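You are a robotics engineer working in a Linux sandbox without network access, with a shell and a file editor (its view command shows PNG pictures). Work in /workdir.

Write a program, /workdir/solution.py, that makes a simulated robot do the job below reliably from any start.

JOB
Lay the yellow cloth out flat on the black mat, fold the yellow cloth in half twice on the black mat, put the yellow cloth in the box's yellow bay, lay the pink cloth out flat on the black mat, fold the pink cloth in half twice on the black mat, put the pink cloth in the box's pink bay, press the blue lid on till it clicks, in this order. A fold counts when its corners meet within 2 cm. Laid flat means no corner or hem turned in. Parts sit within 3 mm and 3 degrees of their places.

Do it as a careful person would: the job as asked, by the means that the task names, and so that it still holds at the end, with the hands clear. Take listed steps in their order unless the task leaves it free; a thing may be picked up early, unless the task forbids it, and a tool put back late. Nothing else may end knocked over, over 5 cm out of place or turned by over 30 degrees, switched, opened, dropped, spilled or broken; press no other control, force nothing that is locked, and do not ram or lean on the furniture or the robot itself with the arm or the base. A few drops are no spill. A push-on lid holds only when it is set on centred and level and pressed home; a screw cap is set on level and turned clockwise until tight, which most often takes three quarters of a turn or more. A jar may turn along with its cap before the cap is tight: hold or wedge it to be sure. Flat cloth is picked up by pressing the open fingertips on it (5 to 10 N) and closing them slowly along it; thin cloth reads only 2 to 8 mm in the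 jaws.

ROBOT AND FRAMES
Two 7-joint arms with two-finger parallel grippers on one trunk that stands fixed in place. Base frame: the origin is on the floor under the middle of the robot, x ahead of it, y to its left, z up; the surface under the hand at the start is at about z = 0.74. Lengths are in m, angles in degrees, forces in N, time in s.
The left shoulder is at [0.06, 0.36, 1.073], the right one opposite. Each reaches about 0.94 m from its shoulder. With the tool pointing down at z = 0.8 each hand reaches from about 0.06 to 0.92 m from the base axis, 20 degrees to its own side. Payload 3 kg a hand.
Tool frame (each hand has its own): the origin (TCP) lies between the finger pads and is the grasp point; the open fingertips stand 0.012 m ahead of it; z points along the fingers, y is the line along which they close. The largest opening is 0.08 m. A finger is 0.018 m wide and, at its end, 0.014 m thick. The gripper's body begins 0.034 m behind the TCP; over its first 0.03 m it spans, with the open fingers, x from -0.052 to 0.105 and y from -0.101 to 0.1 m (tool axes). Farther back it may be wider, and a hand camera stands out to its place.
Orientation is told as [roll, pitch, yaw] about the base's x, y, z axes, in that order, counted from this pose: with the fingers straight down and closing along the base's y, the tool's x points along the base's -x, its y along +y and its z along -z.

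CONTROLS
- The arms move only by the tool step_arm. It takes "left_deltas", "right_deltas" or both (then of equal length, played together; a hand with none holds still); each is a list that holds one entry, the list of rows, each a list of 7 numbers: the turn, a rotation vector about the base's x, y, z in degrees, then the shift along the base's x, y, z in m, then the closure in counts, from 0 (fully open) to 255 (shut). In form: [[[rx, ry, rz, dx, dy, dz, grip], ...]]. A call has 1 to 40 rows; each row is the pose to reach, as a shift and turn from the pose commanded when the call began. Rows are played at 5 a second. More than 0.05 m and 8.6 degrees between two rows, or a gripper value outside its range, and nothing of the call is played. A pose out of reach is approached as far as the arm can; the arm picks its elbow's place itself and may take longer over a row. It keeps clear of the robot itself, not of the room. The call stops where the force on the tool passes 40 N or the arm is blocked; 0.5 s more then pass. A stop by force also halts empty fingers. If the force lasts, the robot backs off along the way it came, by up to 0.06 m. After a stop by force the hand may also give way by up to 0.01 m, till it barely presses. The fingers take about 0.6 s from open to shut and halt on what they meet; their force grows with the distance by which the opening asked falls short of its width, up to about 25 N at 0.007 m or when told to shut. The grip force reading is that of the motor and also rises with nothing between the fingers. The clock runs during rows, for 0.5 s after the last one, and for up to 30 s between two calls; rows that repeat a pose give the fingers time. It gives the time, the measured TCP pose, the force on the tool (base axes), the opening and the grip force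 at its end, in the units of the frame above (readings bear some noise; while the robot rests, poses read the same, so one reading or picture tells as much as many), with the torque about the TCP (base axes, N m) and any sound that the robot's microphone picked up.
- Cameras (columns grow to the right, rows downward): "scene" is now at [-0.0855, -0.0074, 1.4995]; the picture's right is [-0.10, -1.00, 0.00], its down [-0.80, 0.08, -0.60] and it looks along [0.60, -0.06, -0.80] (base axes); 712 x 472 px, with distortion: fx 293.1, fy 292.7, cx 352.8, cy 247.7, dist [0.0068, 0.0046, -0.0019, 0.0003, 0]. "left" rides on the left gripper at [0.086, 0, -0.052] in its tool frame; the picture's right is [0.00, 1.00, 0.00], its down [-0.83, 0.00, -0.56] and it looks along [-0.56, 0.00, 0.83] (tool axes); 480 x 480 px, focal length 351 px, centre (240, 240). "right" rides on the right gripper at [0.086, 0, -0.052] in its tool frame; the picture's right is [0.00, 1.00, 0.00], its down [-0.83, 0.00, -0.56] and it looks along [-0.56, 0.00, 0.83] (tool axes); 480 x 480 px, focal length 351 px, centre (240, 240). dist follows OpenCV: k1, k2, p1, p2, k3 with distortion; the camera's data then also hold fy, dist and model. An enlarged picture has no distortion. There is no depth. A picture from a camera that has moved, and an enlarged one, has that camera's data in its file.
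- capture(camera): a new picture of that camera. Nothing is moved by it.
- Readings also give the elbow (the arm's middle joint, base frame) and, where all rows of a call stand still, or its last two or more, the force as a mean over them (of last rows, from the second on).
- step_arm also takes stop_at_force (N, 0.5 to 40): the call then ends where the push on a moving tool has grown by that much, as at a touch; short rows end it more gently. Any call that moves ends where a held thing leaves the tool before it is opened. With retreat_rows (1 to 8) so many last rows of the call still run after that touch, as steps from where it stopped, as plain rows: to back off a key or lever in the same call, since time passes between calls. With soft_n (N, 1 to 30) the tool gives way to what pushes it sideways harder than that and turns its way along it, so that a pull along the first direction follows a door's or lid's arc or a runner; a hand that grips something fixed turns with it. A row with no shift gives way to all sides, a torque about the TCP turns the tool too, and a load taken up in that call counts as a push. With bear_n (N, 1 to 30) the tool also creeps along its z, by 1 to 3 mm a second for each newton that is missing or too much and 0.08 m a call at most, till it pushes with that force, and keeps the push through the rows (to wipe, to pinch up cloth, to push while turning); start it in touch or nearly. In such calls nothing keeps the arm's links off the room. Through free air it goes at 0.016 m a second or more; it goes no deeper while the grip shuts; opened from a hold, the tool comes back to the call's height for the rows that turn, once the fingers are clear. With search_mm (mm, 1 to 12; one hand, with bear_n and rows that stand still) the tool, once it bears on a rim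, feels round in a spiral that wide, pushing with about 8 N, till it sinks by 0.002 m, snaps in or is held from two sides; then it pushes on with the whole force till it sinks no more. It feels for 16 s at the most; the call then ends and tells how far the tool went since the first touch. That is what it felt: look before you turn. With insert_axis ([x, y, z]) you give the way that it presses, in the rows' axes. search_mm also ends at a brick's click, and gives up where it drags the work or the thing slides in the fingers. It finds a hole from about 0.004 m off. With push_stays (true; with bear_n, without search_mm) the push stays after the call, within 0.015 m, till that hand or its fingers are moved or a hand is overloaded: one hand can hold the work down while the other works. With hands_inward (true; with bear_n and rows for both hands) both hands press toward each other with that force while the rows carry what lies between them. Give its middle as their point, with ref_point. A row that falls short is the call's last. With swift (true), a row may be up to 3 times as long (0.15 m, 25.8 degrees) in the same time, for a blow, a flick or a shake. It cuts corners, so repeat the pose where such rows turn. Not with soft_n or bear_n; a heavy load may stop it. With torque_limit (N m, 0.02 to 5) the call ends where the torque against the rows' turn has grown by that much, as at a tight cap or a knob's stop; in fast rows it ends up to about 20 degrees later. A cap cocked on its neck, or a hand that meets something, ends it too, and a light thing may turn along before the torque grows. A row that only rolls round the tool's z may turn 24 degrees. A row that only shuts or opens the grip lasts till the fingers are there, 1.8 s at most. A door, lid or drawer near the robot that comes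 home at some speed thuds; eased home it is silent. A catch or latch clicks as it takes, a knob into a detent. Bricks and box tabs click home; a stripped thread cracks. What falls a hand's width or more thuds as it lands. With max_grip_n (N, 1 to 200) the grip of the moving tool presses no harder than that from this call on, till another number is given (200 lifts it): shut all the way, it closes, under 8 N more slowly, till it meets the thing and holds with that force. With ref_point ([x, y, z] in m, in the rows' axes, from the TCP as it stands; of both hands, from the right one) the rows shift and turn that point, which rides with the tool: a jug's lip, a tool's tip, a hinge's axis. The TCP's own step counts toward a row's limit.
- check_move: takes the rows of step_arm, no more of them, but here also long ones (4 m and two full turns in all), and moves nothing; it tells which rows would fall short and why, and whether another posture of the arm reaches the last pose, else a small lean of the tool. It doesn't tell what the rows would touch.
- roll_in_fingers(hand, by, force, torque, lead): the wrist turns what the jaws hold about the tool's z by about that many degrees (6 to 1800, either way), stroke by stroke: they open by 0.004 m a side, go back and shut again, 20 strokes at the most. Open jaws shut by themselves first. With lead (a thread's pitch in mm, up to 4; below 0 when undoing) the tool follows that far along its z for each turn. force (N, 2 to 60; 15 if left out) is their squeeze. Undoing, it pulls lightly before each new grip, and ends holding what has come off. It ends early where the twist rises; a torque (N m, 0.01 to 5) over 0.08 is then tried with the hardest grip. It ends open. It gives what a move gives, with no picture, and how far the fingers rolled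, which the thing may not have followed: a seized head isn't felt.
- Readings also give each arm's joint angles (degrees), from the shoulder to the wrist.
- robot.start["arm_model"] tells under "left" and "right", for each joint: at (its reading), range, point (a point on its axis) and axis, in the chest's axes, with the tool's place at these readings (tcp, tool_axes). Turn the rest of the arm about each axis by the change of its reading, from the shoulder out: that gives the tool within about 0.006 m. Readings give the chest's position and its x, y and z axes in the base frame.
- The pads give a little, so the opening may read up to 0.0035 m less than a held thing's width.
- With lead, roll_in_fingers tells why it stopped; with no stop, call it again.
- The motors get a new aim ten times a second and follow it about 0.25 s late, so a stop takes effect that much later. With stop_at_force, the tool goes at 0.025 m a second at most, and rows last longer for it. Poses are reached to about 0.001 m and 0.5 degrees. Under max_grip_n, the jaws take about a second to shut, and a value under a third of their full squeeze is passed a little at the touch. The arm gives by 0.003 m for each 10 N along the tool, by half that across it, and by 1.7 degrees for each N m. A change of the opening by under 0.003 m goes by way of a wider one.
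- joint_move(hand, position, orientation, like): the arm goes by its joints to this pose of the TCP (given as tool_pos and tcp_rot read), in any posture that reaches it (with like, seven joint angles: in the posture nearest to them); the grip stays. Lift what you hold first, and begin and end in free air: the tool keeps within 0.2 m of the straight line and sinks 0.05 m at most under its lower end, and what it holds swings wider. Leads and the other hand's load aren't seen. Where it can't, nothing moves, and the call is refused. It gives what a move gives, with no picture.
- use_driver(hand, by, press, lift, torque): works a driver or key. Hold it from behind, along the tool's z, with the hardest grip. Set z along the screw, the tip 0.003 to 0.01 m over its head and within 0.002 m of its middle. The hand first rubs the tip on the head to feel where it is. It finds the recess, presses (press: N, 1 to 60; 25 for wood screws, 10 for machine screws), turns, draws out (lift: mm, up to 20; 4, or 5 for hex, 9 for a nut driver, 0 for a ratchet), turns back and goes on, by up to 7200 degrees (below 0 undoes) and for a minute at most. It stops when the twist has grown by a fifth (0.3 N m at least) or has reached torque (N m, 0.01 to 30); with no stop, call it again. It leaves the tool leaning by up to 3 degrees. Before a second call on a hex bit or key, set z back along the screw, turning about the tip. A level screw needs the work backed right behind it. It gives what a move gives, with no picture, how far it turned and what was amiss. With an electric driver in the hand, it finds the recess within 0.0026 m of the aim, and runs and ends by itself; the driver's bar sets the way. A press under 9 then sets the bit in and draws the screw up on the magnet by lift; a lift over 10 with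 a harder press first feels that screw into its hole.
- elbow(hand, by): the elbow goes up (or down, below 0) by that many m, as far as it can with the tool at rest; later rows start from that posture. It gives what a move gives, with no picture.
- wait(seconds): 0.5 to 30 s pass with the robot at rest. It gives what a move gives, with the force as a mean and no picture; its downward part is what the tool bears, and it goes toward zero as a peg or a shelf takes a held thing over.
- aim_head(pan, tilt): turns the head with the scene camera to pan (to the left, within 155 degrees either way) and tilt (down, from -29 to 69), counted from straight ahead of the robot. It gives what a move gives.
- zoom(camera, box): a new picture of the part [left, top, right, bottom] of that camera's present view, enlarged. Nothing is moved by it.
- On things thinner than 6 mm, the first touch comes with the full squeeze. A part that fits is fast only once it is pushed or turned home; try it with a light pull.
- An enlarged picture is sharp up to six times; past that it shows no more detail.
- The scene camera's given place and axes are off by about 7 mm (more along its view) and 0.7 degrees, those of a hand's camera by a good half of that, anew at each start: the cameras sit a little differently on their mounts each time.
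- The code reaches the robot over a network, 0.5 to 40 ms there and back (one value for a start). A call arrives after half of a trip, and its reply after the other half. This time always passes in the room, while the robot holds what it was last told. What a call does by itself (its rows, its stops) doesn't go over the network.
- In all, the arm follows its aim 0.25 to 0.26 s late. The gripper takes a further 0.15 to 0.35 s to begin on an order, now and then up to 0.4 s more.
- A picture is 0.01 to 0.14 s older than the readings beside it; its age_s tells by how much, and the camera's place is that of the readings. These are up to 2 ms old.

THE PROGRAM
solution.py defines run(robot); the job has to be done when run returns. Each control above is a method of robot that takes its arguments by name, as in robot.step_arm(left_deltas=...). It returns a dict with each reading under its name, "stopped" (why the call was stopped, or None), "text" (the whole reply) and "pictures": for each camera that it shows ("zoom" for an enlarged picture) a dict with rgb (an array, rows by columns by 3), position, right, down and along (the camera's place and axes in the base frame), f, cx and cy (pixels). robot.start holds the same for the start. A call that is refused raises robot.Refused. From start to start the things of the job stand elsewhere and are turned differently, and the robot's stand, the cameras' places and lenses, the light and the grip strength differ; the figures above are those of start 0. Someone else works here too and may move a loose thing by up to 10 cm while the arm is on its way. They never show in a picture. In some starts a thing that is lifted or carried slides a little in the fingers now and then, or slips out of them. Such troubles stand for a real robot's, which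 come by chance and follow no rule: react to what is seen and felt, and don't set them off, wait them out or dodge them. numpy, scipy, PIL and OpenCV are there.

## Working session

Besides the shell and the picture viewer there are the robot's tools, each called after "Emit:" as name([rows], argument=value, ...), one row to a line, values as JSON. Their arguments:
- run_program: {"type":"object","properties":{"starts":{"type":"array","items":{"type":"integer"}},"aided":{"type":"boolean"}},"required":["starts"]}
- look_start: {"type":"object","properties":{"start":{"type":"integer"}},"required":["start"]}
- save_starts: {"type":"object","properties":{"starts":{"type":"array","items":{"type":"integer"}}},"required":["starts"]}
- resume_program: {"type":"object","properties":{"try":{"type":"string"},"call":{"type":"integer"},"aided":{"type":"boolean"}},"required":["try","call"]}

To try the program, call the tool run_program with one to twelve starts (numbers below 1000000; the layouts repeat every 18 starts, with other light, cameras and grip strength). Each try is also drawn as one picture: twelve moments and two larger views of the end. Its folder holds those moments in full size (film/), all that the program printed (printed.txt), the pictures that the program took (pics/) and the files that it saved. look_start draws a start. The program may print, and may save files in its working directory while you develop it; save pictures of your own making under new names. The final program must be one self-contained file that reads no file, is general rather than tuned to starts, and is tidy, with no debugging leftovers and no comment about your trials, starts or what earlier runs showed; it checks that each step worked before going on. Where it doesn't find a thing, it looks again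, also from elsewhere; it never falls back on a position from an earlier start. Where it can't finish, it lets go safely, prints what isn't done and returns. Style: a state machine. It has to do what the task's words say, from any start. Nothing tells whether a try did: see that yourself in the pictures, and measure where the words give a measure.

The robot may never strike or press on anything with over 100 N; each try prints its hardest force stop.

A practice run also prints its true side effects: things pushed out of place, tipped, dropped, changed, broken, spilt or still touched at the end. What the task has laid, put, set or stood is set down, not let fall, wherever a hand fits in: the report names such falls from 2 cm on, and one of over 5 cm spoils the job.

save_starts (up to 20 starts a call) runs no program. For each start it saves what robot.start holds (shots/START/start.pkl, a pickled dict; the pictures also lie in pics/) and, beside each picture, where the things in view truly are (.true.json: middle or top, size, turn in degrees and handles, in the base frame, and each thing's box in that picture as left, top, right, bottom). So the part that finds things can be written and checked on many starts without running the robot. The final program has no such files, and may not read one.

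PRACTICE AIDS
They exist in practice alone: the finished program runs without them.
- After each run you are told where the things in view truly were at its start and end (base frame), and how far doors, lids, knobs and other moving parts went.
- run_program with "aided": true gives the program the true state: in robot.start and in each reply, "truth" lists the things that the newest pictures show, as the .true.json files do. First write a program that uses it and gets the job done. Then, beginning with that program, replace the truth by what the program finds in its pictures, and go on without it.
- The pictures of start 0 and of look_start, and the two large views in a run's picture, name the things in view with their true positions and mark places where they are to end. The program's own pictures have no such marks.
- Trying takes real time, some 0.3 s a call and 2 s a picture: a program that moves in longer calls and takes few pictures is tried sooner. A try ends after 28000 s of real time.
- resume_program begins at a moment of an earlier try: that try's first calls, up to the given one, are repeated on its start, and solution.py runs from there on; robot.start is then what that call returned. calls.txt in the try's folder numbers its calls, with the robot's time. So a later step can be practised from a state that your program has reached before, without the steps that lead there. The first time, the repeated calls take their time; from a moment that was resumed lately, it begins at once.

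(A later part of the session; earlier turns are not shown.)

```bash
cd /workdir/dev; cat p5_hands.py
```

```text
# ---------------------------------------------------------------- getting about and looking

class Explorer:
    """Moves through free air and finds the things of the job."""

    def __init__(self, robot):
        self.robot = robot
        self.arms, self.eyes = Arms(robot), Eyes(robot)
        self.table = None

    def go_to(self, goals, rest=0):
        """Move through free air; a hand without a goal stands aside."""
        arms = self.arms
        low = {h: arms.shifted(h, dz=max(0.835 - arms.aim[h][2], 0.0)) for h in HANDS}
        goals = {h: goals[h] if h in goals else parked(h) for h in HANDS}
        if max(dist(goals[h][:3], arms.aim[h][:3]) + dist(goals[h][3:], arms.aim[h][3:]) / 300 for h in HANDS) > 0.006:
            rise = [low] if min(arms.aim[h][2] for h in HANDS) < 0.82 else []
            arms.travel(ways_of(rise + route(low, goals)), rest)

    def limber_up(self):
        """Stand aside and bring a cramped arm back to a roomy posture."""
        for hand in [h for h in HANDS if self.arms.cramped(h)]:
            with contextlib.suppress(Mishap):
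                self.go_to({})
            with contextlib.suppress(self.robot.Refused):
                self.arms.resume_posture(hand, parked(hand))

    def pictures_from(self, stance):
        """The hand cameras' views from these poses, with the fingers open."""
        self.arms.gap = {h: OPEN for h in HANDS}
        self.go_to(stance, rest=2)
        return [self.eyes.capture(hand) for hand in stance]

    def look_down(self, place, z, yaw=0.0):
        """The right hand's view of a place from high above it."""
        eye = np.array([*place, z + 0.36])
        return self.pictures_from({"right": vantage("right", eye, [*place, z], wrap(yaw, 180))})[0]

    def views_around(self):
        """Views of the table from ever new places."""
        self.go_to({}, rest=2)
        yield self.eyes.capture("scene")
        for x, y in itertools.product((0.5, 0.75), (0.35, 0.0, -0.35)):
            hand = "left" if y >= 0 else "right"
            eye = np.array([x - 0.05, y + SIDE[hand] * 0.08, 1.2])
            yield self.pictures_from({hand: vantage(hand, eye, [x, y, TABLE_Z])})[0]
        self.go_to({})
        for pan in (30, -30, 0):
            self.robot.aim_head(pan=pan, tilt=52)
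            yield self.eyes.capture("scene")

    def search(self, name, spot, inspect, hint=None):
        """What `inspect` makes of the hinted place, or else of a place that `spot` finds in a wider view."""
        guesses = itertools.chain([hint], map(spot, self.views_around()))
        for guess in guesses:
            found = None if guess is None else inspect(guess)
            if found is not None:
                return found
        raise Mishap(f"the {name} is not in sight")

    def find_mat(self):
        """The mat, measured from five places that also calibrate the cameras."""
        def inspect(mat):
            (x, y), target = mat.centre, [*mat.centre, MAT_Z]
            self.go_to({})
            views = [self.eyes.zoom_on(self.eyes.capture("scene"), with_height(mat.corners(0.04), MAT_Z))]
            views += self.pictures_from({h: aimed([min(x - 0.02, 0.58), y + SIDE[h] * 0.26, MAT_Z + 0.36], target,
                                                  -SIDE[h] * 90) for h in HANDS})
            views += self.pictures_from(side_by_side(mat.centre))
            return calibrate(self.eyes, views, mat)

        return self.search("black mat", spot_mat, inspect)

    def find_box(self, hint=None):
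        def inspect(guess):
            view = self.look_down(guess.centre, RIM_Z, guess.yaw)
            guess = spot_box(view)
            if guess is None:
                return None
            fine = self.eyes.zoom_on(view, with_height(guess.corners(0.02), RIM_Z))
            trace("save", "box", dict(whole=view, fine=fine))  # DEV
            return measure_box(fine, guess)

        return self.search("box", spot_box, inspect, hint)

    def find_lid(self, hint=None):
        def inspect(guess):
            view = self.look_down(guess.centre, LID_SIGHT_Z, guess.yaw)
            guess = spot_lid(view)
            trace("save", "lid", dict(whole=view))  # DEV
            return guess and measure_lid(view, guess)

        return self.search("lid", spot_lid, inspect, hint)

    def find_cloth(self, colour, hint=None):
        sight = self.search(f"{colour} cloth", lambda view: spot_cloth(view, colour),
                            lambda place: self.look_at(colour, place), hint)
        self.table.clutter = sight.clutter()
        return sight

    def look_at(self, colour, place):
        """The cloth near a place, seen from two sides; None if it is not wholly in view."""
        aside = place[1] - self.table.mat.centre[1]
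        if abs(aside) < 0.15:
            stances = [side_by_side(place)]
        else:
            hand = "left" if aside > 0 else "right"
            stances = [{hand: vantage(hand, np.array([place[0], place[1] + dy, MAT_Z + 0.34]), [*place, MAT_Z])}
                       for dy in (-0.1, 0.1)]
        views = []
        for stance in stances:
            for whole in self.pictures_from(stance):
                mask = cloth_mask(whole, colour, (whole.eye[2] - MAT_Z) / whole.focal[0])
                if mask is None or mask.sum() < 2000 or mask.sum() > mask[2:-2, 2:-2].sum():
                    return None
                views.append(self.eyes.sharpen(whole, mask))
        trace("save", "sight", dict(views=views, colour=colour, mat=self.table.mat, box=self.table.box))  # DEV
        return Sight(views, colour)

    def look_at_packet(self, colour, place, ground, tail):
        """The layers of a folded cloth whose hems point about toward the heading `tail`."""
        view = self.look_down(place, ground)
        fine = self.eyes.zoom_on(view, with_height(Rectangle(place, tail, (0.16, 0.16)).corners(0.012), ground))
        packet = Packet(fine, colour, place, ground, tail)
        trace("save", "packet", dict(fine=fine, colour=colour, place=place, ground=ground, tail=tail))  # DEV
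        trace("img", "layers", draw_packet(fine, packet, ground)); trace("layers", packet.lag, packet.lead, packet.spread)  # DEV
        return packet


def side_by_side(place):
    """Poses from which both hands look at a place between them."""
    return {h: aimed([min(place[0], 0.52), place[1] + SIDE[h] * 0.14, MAT_Z + 0.38], [*place, MAT_Z]) for h in HANDS}


# ---------------------------------------------------------------- handling a cloth

CLOTH_GRIP_N = 9
PRESS_N = 5
FOLD_GAP = 0.037
END_REACH = 0.03
PACKET_REACH = 0.042
BOTH_LAYERS = 0.0045
LANDING_LEAN = 16
FIRST_FOLD_YAW = 50
SECOND_FOLD_YAW = -45
WAY_INTO_BAY = ((-0.13, 0.106), (-0.09, 0.096), (-0.06, 0.085), (-0.015, 0.06), (0.025, 0.045), (0.041, 0.028), (0.043, 0.012))
WAY_OUT_OF_BAY = ((0.055, 0.02), (0.056, 0.042), (0.08, 0.046), (0.08, 0.1))


class ClothHandler(Explorer):
    """Pinches, spreads, folds and stows a cloth."""

    def set_jaws(self, gaps):
        self.arms.set_gap(gaps, max_grip_n=CLOTH_GRIP_N if self.holding() else 200)

    def holding(self):
        return [h for h in HANDS if self.arms.gap[h] == 0 and self.arms.width(h) > 0.001]

    # ---- taking hold and letting go

    def touch_down(self, hands, push=PRESS_N):
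        arms = self.arms
        for _ in range(4):
            arms.play({h: [arms.aim[h]] * 3 for h in hands}, bear_n=push)
            if all(arms.force(h)[2] > push / 3 for h in hands):
                return

    def set_fingertips(self, poses, push=PRESS_N):
        self.arms.move({h: [drawn_back(p, d) for d in (0.024, 0.012, 0.005)] for h, p in poses.items()})
        self.touch_down(poses, push)

    def work_jaws(self, hands, gap, push=PRESS_N, squeeze=CLOTH_GRIP_N):
        """Close or open the fingers while their tips press on the cloth."""
        arms = self.arms
        for _ in range(4):
            if arms.play({h: [arms.aim[h]] for h in hands}, {h: [gap] for h in hands}, bear_n=push, max_grip_n=squeeze):
                break

    def work_jaws_along(self, hand, gap, shift, push=PRESS_N):
        """The same, in step with a shift of the hand; the jaws, which lag, get their orders one row early."""
        arms, first = self.arms, self.arms.width(hand)
        shares = np.linspace(0, 1, max(round(abs(gap - first) / 0.005), 1) + 1)
        arms.play({hand: [arms.shifted(hand, *(shift * share)) for share in shares]},
                  {hand: [first + (gap - first) * share for share in (*shares[1:], 1.0)]}, bear_n=push, max_grip_n=200)

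    def close_on_cloth(self, hands):
        """Close the pressed fingertips along the cloth, and lift a little to feel what stays in them."""
        arms = self.arms
        self.work_jaws(hands, 0.0)
        trace("widths", [arms.width(h) for h in hands])  # DEV
        thick = [h for h in hands if arms.width(h) > 0.006]
        if thick:
            arms.play({h: [arms.aim[h]] * 5 for h in thick}, bear_n=2, max_grip_n=2 * CLOTH_GRIP_N)
            trace("widths+", [arms.width(h) for h in hands])  # DEV
        lifted = {h: arms.shifted(h, dz=0.014) for h in hands}
        arms.move(lifted, rest=2) or arms.move(lifted, rest=2)
        trace("lifted", [arms.width(h) for h in hands])  # DEV

    def pinch(self, poses, gaps, deeper):
        """Pinch the cloth up at these poses; a hand that comes up empty tries once more, shifted by `deeper`."""
        arms = self.arms
        self.set_jaws(gaps)
        self.go_to({h: above(p, 0.075) for h, p in poses.items()})
        self.set_fingertips(poses)
        self.close_on_cloth(poses)
        empty = [h for h in poses if h not in self.holding()]
        if empty:
            again = {h: poses[h] + [*deeper[h], 0, 0, 0, 0] for h in empty}
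            arms.move({h: above(again[h], 0.04) for h in empty})
            self.set_jaws({h: gaps[h] + 0.008 for h in empty})
            self.set_fingertips(again)
            self.close_on_cloth(empty)
        if any(h not in self.holding() for h in poses):
            raise Mishap("a pinch came up empty")

    def carry(self, stages, **options):
        """Move through these stages with the cloth in hand."""
        arms, hands = self.arms, list(stages[0])
        for _ in range(3):
            done = arms.move(ways_of(stages), **options)
            if any(h not in self.holding() for h in hands):
                raise Mishap("the cloth slipped from a hand")
            if done:
                return
            stages = stages[int(np.argmin([dist(s[hands[0]][:3], arms.aim[hands[0]][:3]) for s in stages])):]
        raise Mishap(arms.reply["stopped"] or "a pose was out of reach")

    def lift_off(self, hands):
        arms = self.arms
        arms.move({h: [arms.shifted(h, dz=0.015), arms.shifted(h, dz=0.08)] for h in hands})

    def release(self, hands, gap=0.036):
        self.arms.set_gap({h: gap for h in hands})
        self.lift_off(hands)

    def put_down(self):
        """After a mishap: lay whatever cloth is still held on the mat, let go and rise."""
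        arms, hands = self.arms, self.holding()
        if hands and max(arms.aim[h][2] for h in hands) > PINCH_Z + 0.03:
            for h in set(HANDS) - set(hands):
                arms.move({h: [arms.shifted(h, dz=0.05), parked(h)]})
            middle = np.mean([arms.aim[h][:2] for h in hands], 0)
            way = unit(np.mean([SHOULDER[h][:2] for h in hands], 0) - self.table.mat.centre)
            top = 1.09 if len(hands) == 1 else 1.0
            for place, z in ((middle, top), (self.table.mat.centre - 0.18 * way, top),
                             (self.table.mat.centre + 0.13 * way, PINCH_Z + 0.008)):
                shift = place - np.mean([arms.aim[h][:2] for h in hands], 0)
                stage = {h: within_reach(h, pose(arms.aim[h][:2] + shift, z, arms.aim[h][5])) for h in hands}
                arms.move(stage) or arms.move(stage)
        arms.set_gap({h: max(arms.gap[h], 0.036) for h in HANDS})
        arms.move({h: arms.shifted(h, dz=max(0.86 - arms.aim[h][2], 0.0)) for h in HANDS})

    # ---- laying flat

    def shake(self, hands, heights):
        arms = self.arms
        arms.play({h: [arms.shifted(h, dz=dz) for dz in heights] for h in hands}, swift=True)

    def drag(self, hand, grip, tip):
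        """Lift the cloth by one tip and trail it across the mat."""
        _, hang, laid = self.table.plan_trail(hand, grip.yaw, tip.out)
        self.pinch({hand: pose(grip.xy, PINCH_Z, grip.yaw)}, {hand: grip.gap}, {hand: -0.012 * tip.out})
        lifted = within_reach(hand, pose(grip.xy * 0.8 + hang[:2] * 0.2, 1.05, grip.yaw))
        self.carry([{hand: lifted}, {hand: hang}], step=0.07, turn=16, swift=True)
        self.shake([hand], (0.07, -0.03, 0.07, -0.03, 0.07, 0, 0, 0))
        self.carry([{hand: above(laid, 0.008)}, {hand: laid}])
        self.release([hand])

    def stretch(self, pair, limit=0.31):
        """Draw the hands apart till the cloth is taut between them."""
        arms = self.arms
        line = arms.aim["left"][:3] - arms.aim["right"][:3]
        grow = unit(line) * (limit - np.linalg.norm(line)) / 2
        arms.move({h: arms.shifted(h, *(SIDE[h] * grow)) for h in HANDS}, step=0.01, stop_at_force=1.5)
        pair.span = dist(arms.aim["left"][:2], arms.aim["right"][:2]) - 0.003
        trace("span", pair.span)  # DEV
        if len(self.holding()) < 2:
            raise Mishap("the cloth slipped from a hand")

    def spread(self, pair, way, body, gentle):
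        """Lift the cloth by two tips, stretch it, shake it out and trail it along the mat."""
        table, grips, yaw = self.table, pair.grips, self.table.mat.yaw
        forward = way * direction(yaw)
        end = table.landing_for(pair, way)
        self.pinch(pair.pinches(), {h: grips[h].gap for h in HANDS},
                   {h: 0.01 * unit(body - grips[h].xy) for h in HANDS})
        pair.span -= 0.003
        self.carry(pair.swing(end - TRAIL * forward, yaw, (0.1, 0.27)))
        self.stretch(pair)
        wider = table.landing_for(pair, way)
        end = table.mat.at([0.03 * way, 0.03]) if wider is None else wider
        if not gentle:
            self.carry([pair.at(end - TRAIL * forward, yaw, 0.27)])
            self.shake(HANDS, (0.06, -0.02, 0.06, -0.02, 0.04, 0, 0))
        last = [pair.at(end + forward * ahead, yaw, height) for ahead, height in ((0.012, 0.038), (0.0, 0.012))]
        self.carry([pair.at(end - TRAIL * forward, yaw, 0.245),
                    *({h: leaned(p, forward, LANDING_LEAN) for h, p in stage.items()} for stage in last)])
        self.release(HANDS)

    def slide(self, first, last, gap=0.0, push=4):
        """Press the fingertips on the cloth and draw it along."""
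        arms = self.arms
        self.set_jaws({h: gap for h in first})
        self.go_to({h: above(p, 0.06) for h, p in first.items()})
        self.set_fingertips(first, push)
        for _ in range(3):
            if arms.move({h: above(p, arms.aim[h][2] - p[2]) for h, p in last.items()}, step=0.008, bear_n=push):
                break
        self.lift_off(first)

    def unfold(self, hand, poses, gaps, out):
        """Turn a corner that lies on the cloth back out with one finger, and press its crease flat."""
        arms = self.arms
        self.set_jaws({hand: 0.0})
        self.go_to({hand: above(poses[0], 0.06)})
        self.set_fingertips({hand: poses[0]}, 4)
        rise = arms.aim[hand][2] - poses[0][2]
        arms.play({hand: [above(p, rise) for p in poses]}, {hand: gaps[1:] + gaps[-1:]}, bear_n=4, max_grip_n=200)
        rise, pin = arms.aim[hand][2] - poses[-1][2], poses[0][:2]
        arms.play({hand: [above(skimming(pin, out, poses[0][5], gaps[-1], hover), rise)
                          for hover in (0.0015, 0.0, -0.0008, -0.0008)]}, bear_n=6)
        self.lift_off([hand])

    # ---- folding

    def fold_square(self, sight):
        """Lift the flat cloth by its middle line so that its halves hang, and trail them down on the mat.

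        The strip comes to lie aslant, with its open side to the left.
        """
        arms, half, ridge = self.arms, CLOTH_SIZE / 2, FOLD_GAP / 2
        left, right = sight.side_middles(0)
        across = unit(left - right)
        pair = Pair({"left": Grip(left - across * 0.012), "right": Grip(right + across * 0.012)})
        self.pinch(pair.pinches(), {h: FOLD_GAP for h in HANDS}, {h: -0.004 * SIDE[h] * across for h in HANDS})
        forward, top = -direction(FIRST_FOLD_YAW), half - ridge + 0.032
        end = self.table.mat.centre + [0, 0.004] + forward * (half / 2 - ridge + 0.011)
        self.carry([pair.at(pair.centre, pair.yaw, top)], step=0.03)
        self.carry(pair.swing(end - forward * (top + 0.04), FIRST_FOLD_YAW, (top, top))[1:], rest=3)
        self.carry([pair.at(end - forward * short, FIRST_FOLD_YAW, height)
                    for short, height in ((0.015, 0.028), (0.002, 0.016), (0.0, 0.008))], step=0.025)
        arms.set_gap({h: 0.024 for h in HANDS})
        arms.move({h: [arms.shifted(h, *(forward * ahead), up)
                       for ahead, up in ((ridge - 0.011, 0.01), (ridge - 0.002, 0.03), (ridge, 0.08))] for h in HANDS})

    def scoop(self, point, out, reach):
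        """Hold layered cloth down with one finger while the other sweeps in under its edge; the thickness taken."""
        arms, gap, push = self.arms, reach + 0.007, 6
        p = leaned(pose(point + out * (gap / 2 - reach), PINCH_Z + 0.002, wrap(heading(out) + 90, 180)), -out, 3.5)
        self.set_jaws({"right": gap})
        self.go_to({"right": above(p, 0.07)})
        self.set_fingertips({"right": p}, push)
        self.work_jaws_along("right", 0.012, -out * (gap - 0.008) / 2, push)
        self.work_jaws(["right"], 0.0, push, 2 * CLOTH_GRIP_N)
        trace("scooped", arms.width("right")); trace("own", self, "right")  # DEV
        return arms.width("right") if "right" in self.holding() else 0.0

    def fold_strip(self, sight):
        """Carry the strip's end that lies toward the box over to its other end."""
        arms, strip = self.arms, Rectangle.around(sight.edge, SECOND_FOLD_YAW)
        out = strip.axes[0]
        near, far = (edge_toward(sight.edge, strip.centre, sense * out) for sense in (1, -1))
        radius, yaw = dist(near, far) / 2 - END_REACH, wrap(heading(out) + 90, 180)

        def over(along, height, lean):
            return leaned(pose((near + far) / 2 - out * along, PINCH_Z + height, yaw), -out, lean)

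        if self.scoop(near, out, END_REACH) < BOTH_LAYERS:
            arms.move({"right": arms.shifted("right", *(out * 0.8 * END_REACH), 0.012)})
            self.release(["right"], 0.04)
            raise Mishap("the strip's lower layer was not taken along")
        arc = ((0.012 - radius, 0.022), (-0.4 * radius, 0.045), (0.0, 0.05), (0.6 * radius, 0.04), (radius + 0.002, 0.016))
        self.carry([{"right": over(along, height, 4)} for along, height in arc], step=0.02)
        arms.set_gap({"right": 0.045})
        arms.move({"right": [over(radius + along, height, 8)
                             for along, height in ((0.035, 0.018), (0.06, 0.022), (0.065, 0.08))]}, step=0.015)

    def nudge_corner(self, packet):
        """Draw the packet's top layer taut toward its loose corner; the light touch slips once it is."""
        out = unit(packet.axes.sum(0))
        start, yaw = packet.corner - 0.04 * out, wrap(heading(out), 180, -45)
        self.slide(*({"left": above(trailing(place, yaw, out, SLIDE_LEAN), 0.005)}
                     for place in (start, start + 0.012 * out)), push=2.5)

    def shift_layers(self, packet):
        """Stroke the packet's upper half the way that brings the corners together."""
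        shift = unit(packet.wanted_shift) * min(np.linalg.norm(packet.wanted_shift) - 0.002, 0.04)
        start = packet.centre + 0.015 * (packet.axes[1] - packet.axes[0])
        z, yaw = packet.z + TIP, wrap(heading(packet.axes[1]), 180)
        self.slide(*({"right": pose(place, z, yaw)} for place in (start, start + shift)))

    # ---- stowing

    def stow(self, packet, bay):
        """Let the packet hang from its last fold, trail it over the box's wall into the bay, and lay the fold over."""
        arms, out, course = self.arms, -packet.axes[0], unit(bay.axes[1] * (bay.axes[1] @ (bay.centre - packet.centre)))
        if not self.scoop(edge_toward(packet.edge, packet.centre, out), out, PACKET_REACH):
            raise Mishap("the packet's edge was missed")
        held = arms.aim["right"]
        yaw = held[5] + wrap(heading(course) - heading(out))

        def over_bay(path):
            return [pose(bay.centre + course * along, FLOOR_Z + TIP + height, yaw) for along, height in path]

        rise = [pose(held[:2] - out * back, PINCH_Z + height, held[5]) for back, height in ((0.01, 0.05), (0.03, 0.108))]
        self.carry([{"right": p} for p in rise + over_bay(WAY_INTO_BAY[:1])], step=0.025, rest=3)
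        self.carry([{"right": p} for p in over_bay(WAY_INTO_BAY[1:])], step=0.025)
        arms.set_gap({"right": 0.02})
        arms.move({"right": over_bay(WAY_OUT_OF_BAY)}, step=0.015)

    def fetch(self, sight):
        """Pinch the cloth up wherever there is room for the fingers, and bring it to the mat."""
        arms, box = self.arms, self.table.box
        inside = -np.min([bay_of(box, colour).outside(sight.cells) for colour in BAY_PLACE], 0)
        room = np.maximum(box.outside(sight.cells), inside)
        depth = sight.grid.read(ndimage.distance_transform_edt(sight.cover), sight.cells) * sight.grid.cell
        place = sight.cells[np.argmax(np.minimum(room, 0.045) * 3 + np.minimum(depth, 0.04))]
        hand = "left" if place[1] > self.table.mat.centre[1] else "right"
        p = within_reach(hand, pose(place, PINCH_Z, wrap(box.yaw, 180)))
        self.set_jaws({hand: PINCH_GAP})
        self.go_to({hand: above(p, 0.1)})
        arms.move({hand: above(p, -0.004)}, step=0.02, stop_at_force=3)
        self.touch_down([hand])
        self.close_on_cloth([hand])
        if hand not in self.holding():
            raise Mishap("a pinch came up empty")
        self.carry([{hand: within_reach(hand, pose(place, 1.09, p[5]))}])
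        self.put_down()


# ---------------------------------------------------------------- handling the lid

HANDLE_GAP = 0.06
HANDLE_WIDTH = (0.015, 0.026)
CARRY_Z = 0.82
PLUG_SIZE = np.array([0.341, 0.167])
LID_PRESS_N = 30


class LidHandler(Explorer):
    """Takes the lid by its handle and presses it on the box."""

    def holds_lid(self):
        return self.arms.gap["right"] == 0 and HANDLE_WIDTH[0] < self.arms.width("right") < HANDLE_WIDTH[1]

    def take_lid(self, lid):
        """Feel for the lid's top on both sides of its handle, and grip the handle just above it."""
        arms, grasp = self.arms, drawn_back(lid, TIP)
        arms.set_gap({"right": HANDLE_GAP}, max_grip_n=200)
        self.go_to({"right": drawn_back(grasp, 0.12)}, rest=2)
        if not still_there(self.eyes.capture("right"), lid):
            raise Mishap("the lid has been moved")
        arms.go({"right": drawn_back(grasp, 0.04)})
        if not arms.move({"right": drawn_back(grasp, 0.009)}, step=0.01, stop_at_force=3):
            raise Mishap("the fingers met something above the lid")
        arms.move({"right": drawn_back(grasp, -0.008)}, step=0.002, stop_at_force=3)
        arms.move({"right": drawn_back(arms.aim["right"], 0.003)})
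        arms.play({"right": [arms.aim["right"]] * 3}, {"right": [0.0] * 3})
        if not self.holds_lid():
            raise Mishap("the lid's handle was missed")

    def carry_lid(self, way, **options):
        done = self.arms.move({"right": way}, **options)
        if not self.holds_lid():
            raise Mishap("the lid slipped from the hand")
        return done

    def bring_lid(self, place, yaw):
        """Carry the lid level, just over the height of the box's rim, to a place."""
        now = self.arms.aim["right"]
        self.carry_lid(pose(now, max(CARRY_Z, now[2] + 0.01), now[5]), step=0.02, rest=1)
        self.carry_lid(pose(place, CARRY_Z, yaw), step=0.03, rest=2)

    def lower_lid(self, depth, push):
        """Lower the lid till it touches; the hand's height there."""
        if self.carry_lid(self.arms.shifted("right", dz=-depth), step=0.003, stop_at_force=push):
            raise Mishap("the lid met nothing to rest on")
        return self.arms.measured("right")[2]

    def seat_lid(self):
        """Dip one corner of the lid's plug into the box, draw it up to the end wall and the side wall, and level it."""
        box = Rectangle(self.table.box.centre, wrap(self.table.box.yaw, 180), BOX_SIZE)
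        clear, past = 0.007, 0.004
        self.bring_lid(box.at([-clear, clear]), box.yaw)
        on_rim = self.lower_lid(0.022, 6)

        def tipped(along, across, pitch, roll, depth=0.004):
            drop = np.sin(np.radians([pitch, roll])) @ PLUG_SIZE / 2
            return pose(box.at([along, across]), on_rim + drop - depth, box.yaw, pitch, roll)

        self.carry_lid([tipped(-clear, clear, 0, 0, -0.005), tipped(-clear, clear, 1.5, 2.5, -0.001)])
        for stage in ((-clear, clear, 1.5, 2.5), (past, clear, 1.5, 2.5), (past, clear, 0, 2.5), (past, -past, 0, 2.5),
                      (past, -past, 0, 0)):
            self.carry_lid(tipped(*stage), step=0.003, turn=0.6, stop_at_force=10)
            trace("@", stage, self.arms.force("right").round(), self.arms.reply["right_moment"], bool(self.arms.reply["stopped"]))  # DEV
        sunk = on_rim - self.lower_lid(0.008, 5)
        trace("@ rim", on_rim, "sunk", 1000 * sunk, self.arms.reply["right_moment"])  # DEV
        if sunk < 0.0035:
            raise Mishap("the lid found no seat")
        self.carry_lid(tipped(-0.001, 0.001, 0, 0, sunk - 0.001), step=0.003, stop_at_force=10)

    def press_home(self):
        """Push the lid down till it clicks; whether it did."""
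        arms = self.arms
        for push in (LID_PRESS_N / 2, LID_PRESS_N, LID_PRESS_N):
            if not self.clicked():
                arms.play({"right": [arms.aim["right"]] * 4}, bear_n=push)
                trace("@ press", push, arms.force("right"), arms.measured("right")[2], arms.heard)  # DEV
        return self.clicked()

    def clicked(self):
        return "snap" in self.arms.heard or "click" in self.arms.heard

    def leave_lid(self):
        arms = self.arms
        arms.set_gap({"right": HANDLE_GAP})
        arms.move({"right": arms.shifted("right", dz=0.06)})

    def press_on_handle(self):
        """Let the lid settle by itself, and push on its handle with the shut fingers; whether it clicked."""
        arms = self.arms
        self.leave_lid()
        arms.set_gap({"right": 0.0})
        arms.move({"right": arms.shifted("right", dz=-0.05)}, step=0.004, stop_at_force=4)
        return self.press_home()

    def lay_lid_aside(self):
        self.bring_lid(self.table.mat.centre, wrap(self.table.box.yaw, 180))
        self.carry_lid(self.arms.shifted("right", dz=-0.04))
        self.lower_lid(0.03, 4)
        self.leave_lid()


class Worker(ClothHandler, LidHandler):
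    """All the robot's skills."""
```

```bash
cd /workdir/dev; cat xb.py; echo ------; cat xs.py | head -120; echo -----; cat p6_judge.py; cat p0_dev.py
```

```text
def rpic(w, n=""):
    _W[0] += 1; _write("%02d_w%02d%s" % (_N[0], _W[0], n), w.eyes.zoom("right", [110, 170, 370, 430]).rgb)
def scoop5(w, point, out, reach, bare=0.0, lean=3.5, clear=0.007, push=6, light=3):
    arms, h, gap = w.arms, "right", reach + clear; yaw = wrap(heading(out) + 90, 180)
    mid = point + out * (gap / 2 - reach)
    w.set_jaws({h: gap})
    if bare:
        p = pose(mid + out * bare, PINCH_Z + 0.003, yaw)
        w.go_to({h: above(p, 0.07)}); w.set_fingertips({h: p}, light)
        z = arms.aim[h][2]
        arms.move({h: [pose(mid, z, yaw)] * 2}, step=0.004, bear_n=light)
        arms.play({h: [leaned(pose(mid, z - 0.001, yaw), -out, lean)] * 3}, bear_n=push)
    else:
        p = leaned(pose(mid, PINCH_Z + 0.002, yaw), -out, lean)
        w.go_to({h: above(p, 0.07)}); w.set_fingertips({h: p}, push)
    rpic(w); print("@ lever %.0f" % (1000 * lever(w, h)), arms.measured(h).round(4))
    w.work_jaws_along(h, 0.012, -out * (gap - 0.008) / 2, push); rpic(w)
    w.work_jaws([h], 0.0, push, 2 * CLOTH_GRIP_N)
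    print("scooped", arms.width(h)); rpic(w)
    return arms.width(h)
------
def scoop3(w, point, out, reach, lean, push=6):
    arms, gap = w.arms, reach + 0.007
    p = leaned(pose(point + out * (gap / 2 - reach), PINCH_Z + 0.003, wrap(heading(out) + 90, 180)), -out, lean)
    w.set_jaws({"right": gap}); w.go_to({"right": above(p, 0.07)}); w.set_fingertips({"right": p}, push)
    print("@ lever %.0f" % (1000 * lever(w, "right")), arms.measured("right")[2:].round(4))
    w.work_jaws_along("right", 0.012, -out * (gap - 0.008) / 2, push)
    w.work_jaws(["right"], 0.0, push, 2 * CLOTH_GRIP_N)
    print("scooped", arms.width("right")); trace("own", w, "right")
def stow3(w, sight, colour, reach, lean, hang=0.115, look=True, side=0.0):
    arms = w.arms; box = w.table.box
    packet = Rectangle.around(sight.edge, SECOND_FOLD_YAW); out = -packet.axes[1]
    bay = bay_of(box, colour); course = -box.axes[1]
    scoop3(w, sight.edge_toward(packet.centre + side * packet.axes[0], out), out, reach, lean)
    held = arms.aim["right"]; yaw = held[5] + wrap(heading(course) - heading(out)); end = 0.068 - reach
    def at(along, z): return {"right": pose(bay.centre + course * along, FLOOR_Z + TIP + z, yaw)}
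    def pic():
        if look: _W[0] += 1; _write("%02d_w%02d" % (_N[0], _W[0]), w.eyes.zoom("left", [100, 100, 380, 380]).rgb[::-1, ::-1])
    w.carry([{"right": pose(held[:2] - out * 0.01, PINCH_Z + 0.05, held[5])}, {"right": pose(held[:2] - out * 0.03, PINCH_Z + hang, held[5])}], step=0.025)
    w.carry([at(-0.13, hang)], step=0.03, rest=3); print("hang", arms.width("right"))
    if look:
        eye = np.array([*(bay.centre + [-0.27, 0.2]), 0.90]); tgt = [*(bay.centre + [0, 0.06]), 0.79]
        arms.move({"left": [pose((0.35, 0.3), 1.05), aimed(eye, tgt, -40)]}, rest=2)
    pic()
    w.carry([at(*p) for p in ((-0.09, 0.105), (-0.06, 0.09), (-0.015, 0.065), (end - 0.012, 0.045))], step=0.025); pic()
    w.carry([at(*p) for p in ((end, 0.028), (end + 0.002, 0.012))], step=0.025); pic()
    arms.set_gap({"right": 0.02}); pic()
    arms.move({"right": [at(end + 0.018, 0.02)["right"], at(end + 0.022, 0.04)["right"], at(end + 0.04, 0.05)["right"], at(end + 0.04, 0.1)["right"]]}, step=0.015); pic()
def packet_ready(job, w):
    for _ in range(4):
        try: w.fold_strip(job.look()); break
        except Mishap as e: print(e)
    s = job.look(); trace("shape", "packet", s)
    r = Rectangle.around(s.edge, SECOND_FOLD_YAW); c = r.corners()[1]; out = unit(c - r.centre)
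    nudge(w, "left", c, out, out * 0.012)
    corner_set(w, c, out, "left", "nudged", (0.05,))
    s = job.look(); trace("shape", "packet", s)
    return s
def scoop4(w, point, out, reach, stack, push, clear=0.006, shut=0.010, h="right", stride=0.005):
    arms, gap = w.arms, reach + clear; yaw = wrap(heading(out) + 90, 180)
    def at(g, z): return leaned(pose(point + out * (g / 2 - reach), z, yaw), -out, math.degrees(stack / (g + 0.014)))
    w.set_jaws({h: gap}); p = at(gap, PINCH_Z + 0.001); w.go_to({h: above(p, 0.07)}); w.set_fingertips({h: p}, push)
    m = arms.measured(h); print("@ lever %.0f" % (1000 * lever(w, h)), "z %.4f" % m[2], "roll %.1f/%.1f" % (m[3], p[3]), "off %.1f" % (1000 * (m[:2] - p[:2]) @ out))
    gaps = list(np.linspace(gap, shut, round((gap - shut) / stride) + 1))
    arms.play({h: [at(g, m[2]) for g in gaps]}, {h: gaps[1:] + [shut]}, bear_n=push, max_grip_n=200)
    m = arms.measured(h); print("@ lever %.0f" % (1000 * lever(w, h)), "z %.4f" % m[2], "roll %.1f" % m[3], "w", arms.width(h), bool(arms.reply["stopped"]))
    w.work_jaws([h], 0.0, 4, 2 * CLOTH_GRIP_N)
    print("scooped", arms.width(h))
def fold4(job, w, reach, stack, push, side=0.0, over_by=0.002, **kw):
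    arms = w.arms; sight = job.look(); strip = Rectangle.around(sight.edge, SECOND_FOLD_YAW); out = strip.axes[0]
    near, far = (sight.edge_toward(strip.centre + side * strip.axes[1], sense * out) for sense in (1, -1))
    radius, yaw = dist(near, far) / 2 - reach, wrap(heading(out) + 90, 180)
    def over(along, height, lean): return leaned(pose((near + far) / 2 - out * along, PINCH_Z + height, yaw), -out, lean)
    scoop4(w, near, out, reach, stack, push, **kw)
    w.carry([{"right": over(a, z, 4)} for a, z in ((0.012 - radius, 0.022), (-0.4 * radius, 0.045))], step=0.02)
    v = w.eyes.capture("right"); trace("save", "lifted", dict(view=v, near=near, out=out)); _write("%02d_mid" % _N[0], v.rgb); print("mid", arms.width("right"))
    w.carry([{"right": over(a, z, 4)} for a, z in ((0.0, 0.05), (0.6 * radius, 0.04), (radius + over_by, 0.016))], step=0.02)
    arms.set_gap({"right": 0.045})
    arms.move({"right": [over(radius + a, z, 8) for a, z in ((0.035, 0.018), (0.06, 0.022), (0.065, 0.08))]}, step=0.015)
    s = job.look(); trace("shape", "packet", s); return s
def stow5(w, sight, colour, depth, gap, look=True, hang=0.165, sense=-1):
    arms = w.arms; box = w.table.box
    packet = Rectangle.around(sight.edge, SECOND_FOLD_YAW); tip = packet.corners()[3]; out = unit(tip - packet.centre)
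    bay = bay_of(box, colour); course = direction(wrap(box.yaw, 180) - 90 + sense * 45)
    p = pose(tip - out * depth, PINCH_Z, wrap(heading(out), 180, 90))
    w.set_jaws({"right": gap}); w.go_to({"right": above(p, 0.07)}); w.set_fingertips({"right": p}); trace("own", w, "right")
    w.close_on_cloth(["right"]); trace("own", w, "right")
    held = arms.aim["right"]; yaw = held[5] + wrap(heading(course) - heading(out)); end = 0.091 - depth
    def at(along, z): return {"right": pose(bay.centre + course * along, FLOOR_Z + TIP + z, yaw)}
    def pic():
        if look: _W[0] += 1; _write("%02d_w%02d" % (_N[0], _W[0]), w.eyes.zoom("left", [70, 70, 410, 410]).rgb[::-1, ::-1])
    w.carry([{"right": pose(held[:2] - out * 0.02, PINCH_Z + 0.08, held[5])}, {"right": pose(held[:2] - out * 0.05, PINCH_Z + hang + 0.01, held[5])}], step=0.025)
    w.carry([at(-0.15, hang)], step=0.03, rest=3); print("hang", arms.width("right"))
    if look:
        eye = np.array([*(bay.centre + [-0.29, 0.22]), 0.92]); tgt = [*(bay.centre + [0.02, 0.06]), 0.81]
        arms.move({"left": [pose((0.35, 0.3), 1.05), aimed(eye, tgt, -40)]}, rest=2)
    pic()
    w.carry([at(*p) for p in ((-0.11, 0.135), (-0.05, 0.095))], step=0.025); pic()
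    w.carry([at(*p) for p in ((0.0, 0.07), (end - 0.015, 0.045))], step=0.025); pic()
    w.carry([at(*p) for p in ((end, 0.028), (end + 0.002, 0.012))], step=0.025); pic()
    arms.set_gap({"right": 0.03}); pic()
    w.lift_off(["right"]); pic()
-----


# ---------------------------------------------------------------- judging a cloth and choosing the next move

CORNERS_MEET = 0.019


def side_lengths(corners):
    return np.linalg.norm(corners - np.roll(corners, 1, 0), axis=1)


def lies_on(mat, sight):
    return mat.outside(sight.edge).max() < -0.002


def is_flat(sight):
    """Whether the cloth shows as a whole square with four real corners."""
    if sight.area < 0.055:
        return False
    tips = sight.corners_by(0)
    corners = np.array([tip.xy for tip in tips])
    sides = side_lengths(corners)
    stray = np.min([np.abs(cross(unit(corners[k] - corners[k - 1]), sight.edge - corners[k])) for k in range(4)], 0)
    skew = abs(dist(corners[0], corners[2]) - dist(corners[1], corners[3]))
    trace("   flat? stray, sides, skew", stray.max(), sides, skew, np.array([t.belief for t in tips]).round(2))  # DEV
    return (stray.max() < 0.007 and np.ptp(sides) < 0.01 and sides.min() > 0.24 and skew < 0.015
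            and min(tip.belief for tip in tips) > 0.3)


def is_strip(sight):
    """Whether the outline is that of a cloth folded once, corner on corner."""
    width, length = sorted(sight.rectangle.size)
    return 0.118 < width < 0.137 and 0.245 < length < 0.27 and sight.area > 0.9 * width * length


def is_packet(sight):
    """Whether the outline is that of a cloth folded twice, corner on corner."""
    size = sight.rectangle.size
    return 0.12 < size.min() and size.max() < 0.14 and sight.area > 0.92 * size.prod()


def choose_slide(table, sight):
    """The slide that promises to smooth the cloth most, or None."""
    options = []
    for belief, a, b in sight.edges():
        plan = belief > 0.4 and dist(a.xy, b.xy) > 0.22 and table.plan_slide(sight, a, b)
        if plan:
            first, last = (np.mean([poses[h][:2] for h in HANDS], 0) for poses in plan)
            shortfall = CLOTH_SIZE - sight.area / dist(a.xy, b.xy)
            options.append((belief + 8 * dist(first, last) + 10 * shortfall - abs(plan[0]["left"][5] + 90) / 200, plan))
    return max(options, key=lambda option: option[0])[1] if options else None


def turned_corner(sight):
    """The one corner that keeps the cloth from lying flat, or None."""
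    ear = sight.worst_corner() if sight.area > 0.061 else None
    return ear if ear and 0.006 < ear.depth < 0.032 else None


def is_roll(sight):
    """Whether the cloth lies pleated or rolled along its weave, with no hem free to take."""
    width, length = sorted(sight.rectangle.size)
    return width < 0.125 and 0.2 < length < 0.3 and all(belief < 0.7 for belief, _, _ in sight.edges())


def choose_spread(table, sight, tried):
    """The two tips most likely to be the ends of one hem, as (pair, way), or None."""
    options = [(belief, a, b) for belief, a, b in sight.edges() if dist(a.xy, b.xy) > 0.125]
    options += [(np.interp(dist(a.xy, b.xy), [0.24, 0.32], [0.15, 0.3]), a, b)
                for a, b in itertools.combinations(sight.tips, 2) if dist(a.xy, b.xy) > 0.24]
    options = [(value * (0.35 if was_tried(a, tried) and was_tried(b, tried) else 1.0), a, b) for value, a, b in options]
    best, chosen = 0.0, None
    for value, a, b in sorted(options, key=lambda option: -option[0])[:6]:
        plan = value >= max(best, 0.15) and table.plan_spread(sight, a, b)
        if plan and value * (1.1 - 0.07 * plan[0]) > best:
            best, chosen = value * (1.1 - 0.07 * plan[0]), plan[1:]
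    return chosen


def choose_turn_over(table, sight, ear):
    """The spread by a hem away from an ear that lays the cloth on its other side, as (pair, way), or None."""
    corners = sight.corners_by(0)
    hems = [(a, b) for a, b in zip(corners, corners[1:] + corners[:1])
            if min(dist(a.xy, ear.corner), dist(b.xy, ear.corner)) > 0.1]
    plans = [plan for a, b in hems if (plan := table.plan_spread(sight, a, b, side=-1.0))]
    return min(plans, key=lambda plan: plan[0])[1:] if plans else None


def choose_drag(table, sight, tips, tried):
    """The tip most likely to be a corner, as (hand, grip, tip), or None."""
    def promise(tip):
        return tip.belief + 2 * dist(tip.xy, sight.centre) - 0.7 * was_tried(tip, tried)

    for tip in sorted(tips, key=promise, reverse=True):
        plan = table.plan_drag(sight, tip)
        if plan:
            return (*plan, tip)
    return None


def was_tried(tip, places):
    return any(dist(tip.xy, place) < 0.055 for place in places)


import pickle, time
_T0 = time.time()
CAP = [3000]; _H = []; _N = [0]; _O = [0]
def _write(name, im):
    cv2.imwrite(name + ".jpg", im[..., ::-1], [cv2.IMWRITE_JPEG_QUALITY, 92])
def trace(kind, *a):
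    if kind == "step":
        arms, opt = a; l = arms.reply
        print("   . t=%.1f r%.0f" % (l["time_s"], time.time() - _T0), *["%s %s %s F%s w%.4f g%.0f e%s j%.0f" % (h[0].upper(), np.round(l[h + "_tool_pos"], 3).tolist(), np.round(l[h + "_tcp_rot"]).astype(int).tolist(), np.round(l[h + "_contact_force"]).astype(int).tolist(), l[h + "_grip_width"], l[h + "_grip_force"], np.round(l[h + "_elbow"], 2).tolist(), l[h + "_joint angles"][4]) for h in ("left", "right")], opt or "", ("STOP:" + l["stopped"][:150]) if l["stopped"] else "", *[s[:200] for s in l["text"].split("\n") if s and not s.startswith(("time_s", "left_", "right_", "chest", "head", "left joints", "right joints", "stopped in", "force stops", "stops so"))], flush=True)
    elif kind == "STATE":
        print(kind, *a, flush=True)
        if a[-1] > CAP[0]: raise SystemExit("sim time cap")
    elif kind == "calib":
        x, r, n = a
        print("calib mat", np.round(x[:4], 4), "rms %.2f" % np.sqrt(np.mean(np.minimum(r[:-18] ** 2, 4))), n, np.round(x[4:] * 1000, 1).tolist())
    elif kind == "state":
        w = a[0]; t = w.table
        print("RESTORE", repr(dict(error={k: v.round(5).tolist() for k, v in w.eyes.error.items()}, mat=[*t.mat.centre.round(4).tolist(), round(t.mat.yaw, 2)], box=[*t.box.centre.round(4).tolist(), round(t.box.yaw, 2)])))
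    elif kind == "look":
        s = a[0]; r = s.rectangle
        print("   area %.4f %s yaw %.0f fill %.3f at %s" % (s.area, r.size.round(4), r.yaw, s.area / r.size.prod(), r.centre.round(3)))
    elif kind == "shape":
        name, s = a
        if name in ("strip", "notch"):
            r = Rectangle.around(s.edge, -40)
            u, v = np.meshgrid(np.arange(-0.15, 0.15, 0.0003), np.arange(0.085, -0.085, -0.0003))
            _write("%02d_%s" % (_N[0], name), s.views[0].sample(r.at(np.stack([u, v], -1)), MAT_Z + 0.003))
        else:
            _write("%02d_%s" % (_N[0], name), s.views[0 if name == "packet" else 1].from_above(Grid(s.centre, 0.1, 0.0003), MAT_Z + 0.006))
    elif kind == "hem":
        im = a[0].copy(); k = np.arange(0, len(im), 6)
        im[k, a[1][k]] = (0, 255, 0); im[k, a[2][k]] = (0, 0, 255)
        im = cv2.resize(im.transpose(1, 0, 2), None, fx=2.5, fy=1, interpolation=cv2.INTER_NEAREST)
        cv2.putText(im, "%.3f" % a[3], (5, 200), 0, 0.6, (255, 255, 255), 1); _O[0] += 1; _H.append(im)
        if "DEVDIR" not in globals(): _write("%02d_hem%02d" % (_N[0], _O[0]), im)
    elif kind == "corner":
        w, mid, c = a; out = unit(c - mid)
        h = "left" if mid[1] > w.table.mat.centre[1] - 0.1 else "right"
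        v = w.pictures_from({h: vantage(h, np.array([*(c + out * 0.10), 0.97]), [*c, 0.748])})[0]
        z = w.eyes.zoom_on(v, with_height(Rectangle(c, 0, (0.09, 0.09)).corners(), 0.748))
        g = Grid(c - out * 0.012, 0.04, 0.00016); im = z.from_above(g, 0.748).copy()
        cv2.line(im, (10, 485), (10 + 125, 485), (0, 255, 0), 3)
        _write("%02d_corner" % _N[0], im)
    elif kind == "inbay":
        w, v, bay = a; z = w.eyes.zoom_on(v, with_height(bay.corners(0.012), FLOOR_Z)); trace("save", "inbay", dict(whole=v, fine=z, bay=bay))
        im = z.from_above(Grid(bay.centre, 0.1, 0.0003), FLOOR_Z + 0.006).copy(); cv2.line(im, (10, 650), (77, 650), (0, 255, 0), 3); _write("%02d_bay" % _N[0], im)
    elif kind == "save":
        _N[0] += 1
        name = "%02d_%s" % (_N[0], a[0])
        def plain(o):
            if isinstance(o, View):
                d = dict(o.__dict__); d["rgb"] = cv2.imencode(".png", o.rgb)[1]; return ("View", d)
            if isinstance(o, Rectangle): return ("Rect", dict(o.__dict__))
            if isinstance(o, (list, tuple)): return [plain(i) for i in o]
            if isinstance(o, dict): return {k: plain(v) for k, v in o.items()}
            return o
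        pickle.dump(plain(a[1]), open(name + ".pkl", "wb")); print("saved", name, "real %.0f" % (time.time() - _T0))
    elif kind == "own":
        _O[0] += 1; cv2.imwrite("%02d_own%02d%s.jpg" % (_N[0], _O[0], a[1][0]), a[0].eyes.zoom(a[1], [130, 200, 350, 420]).rgb[..., ::-1])
    elif kind == "hang":
        if a[0].arms.aim["left"][1] - a[0].arms.aim["right"][1] < 0.14: [_write("%02d_hang%s" % (_N[0], h[0]), a[0].eyes.zoom(h, [60, 30, 420, 390]).rgb) for h in HANDS]
    elif kind == "img":
        print("  ", a[0], _N[0]); _write("%02d_%s" % (_N[0], a[0]), a[1])
    else:
        print(kind, *[np.round(i, 4).tolist() if isinstance(i, (np.ndarray, float)) else i for i in a], flush=True)
```

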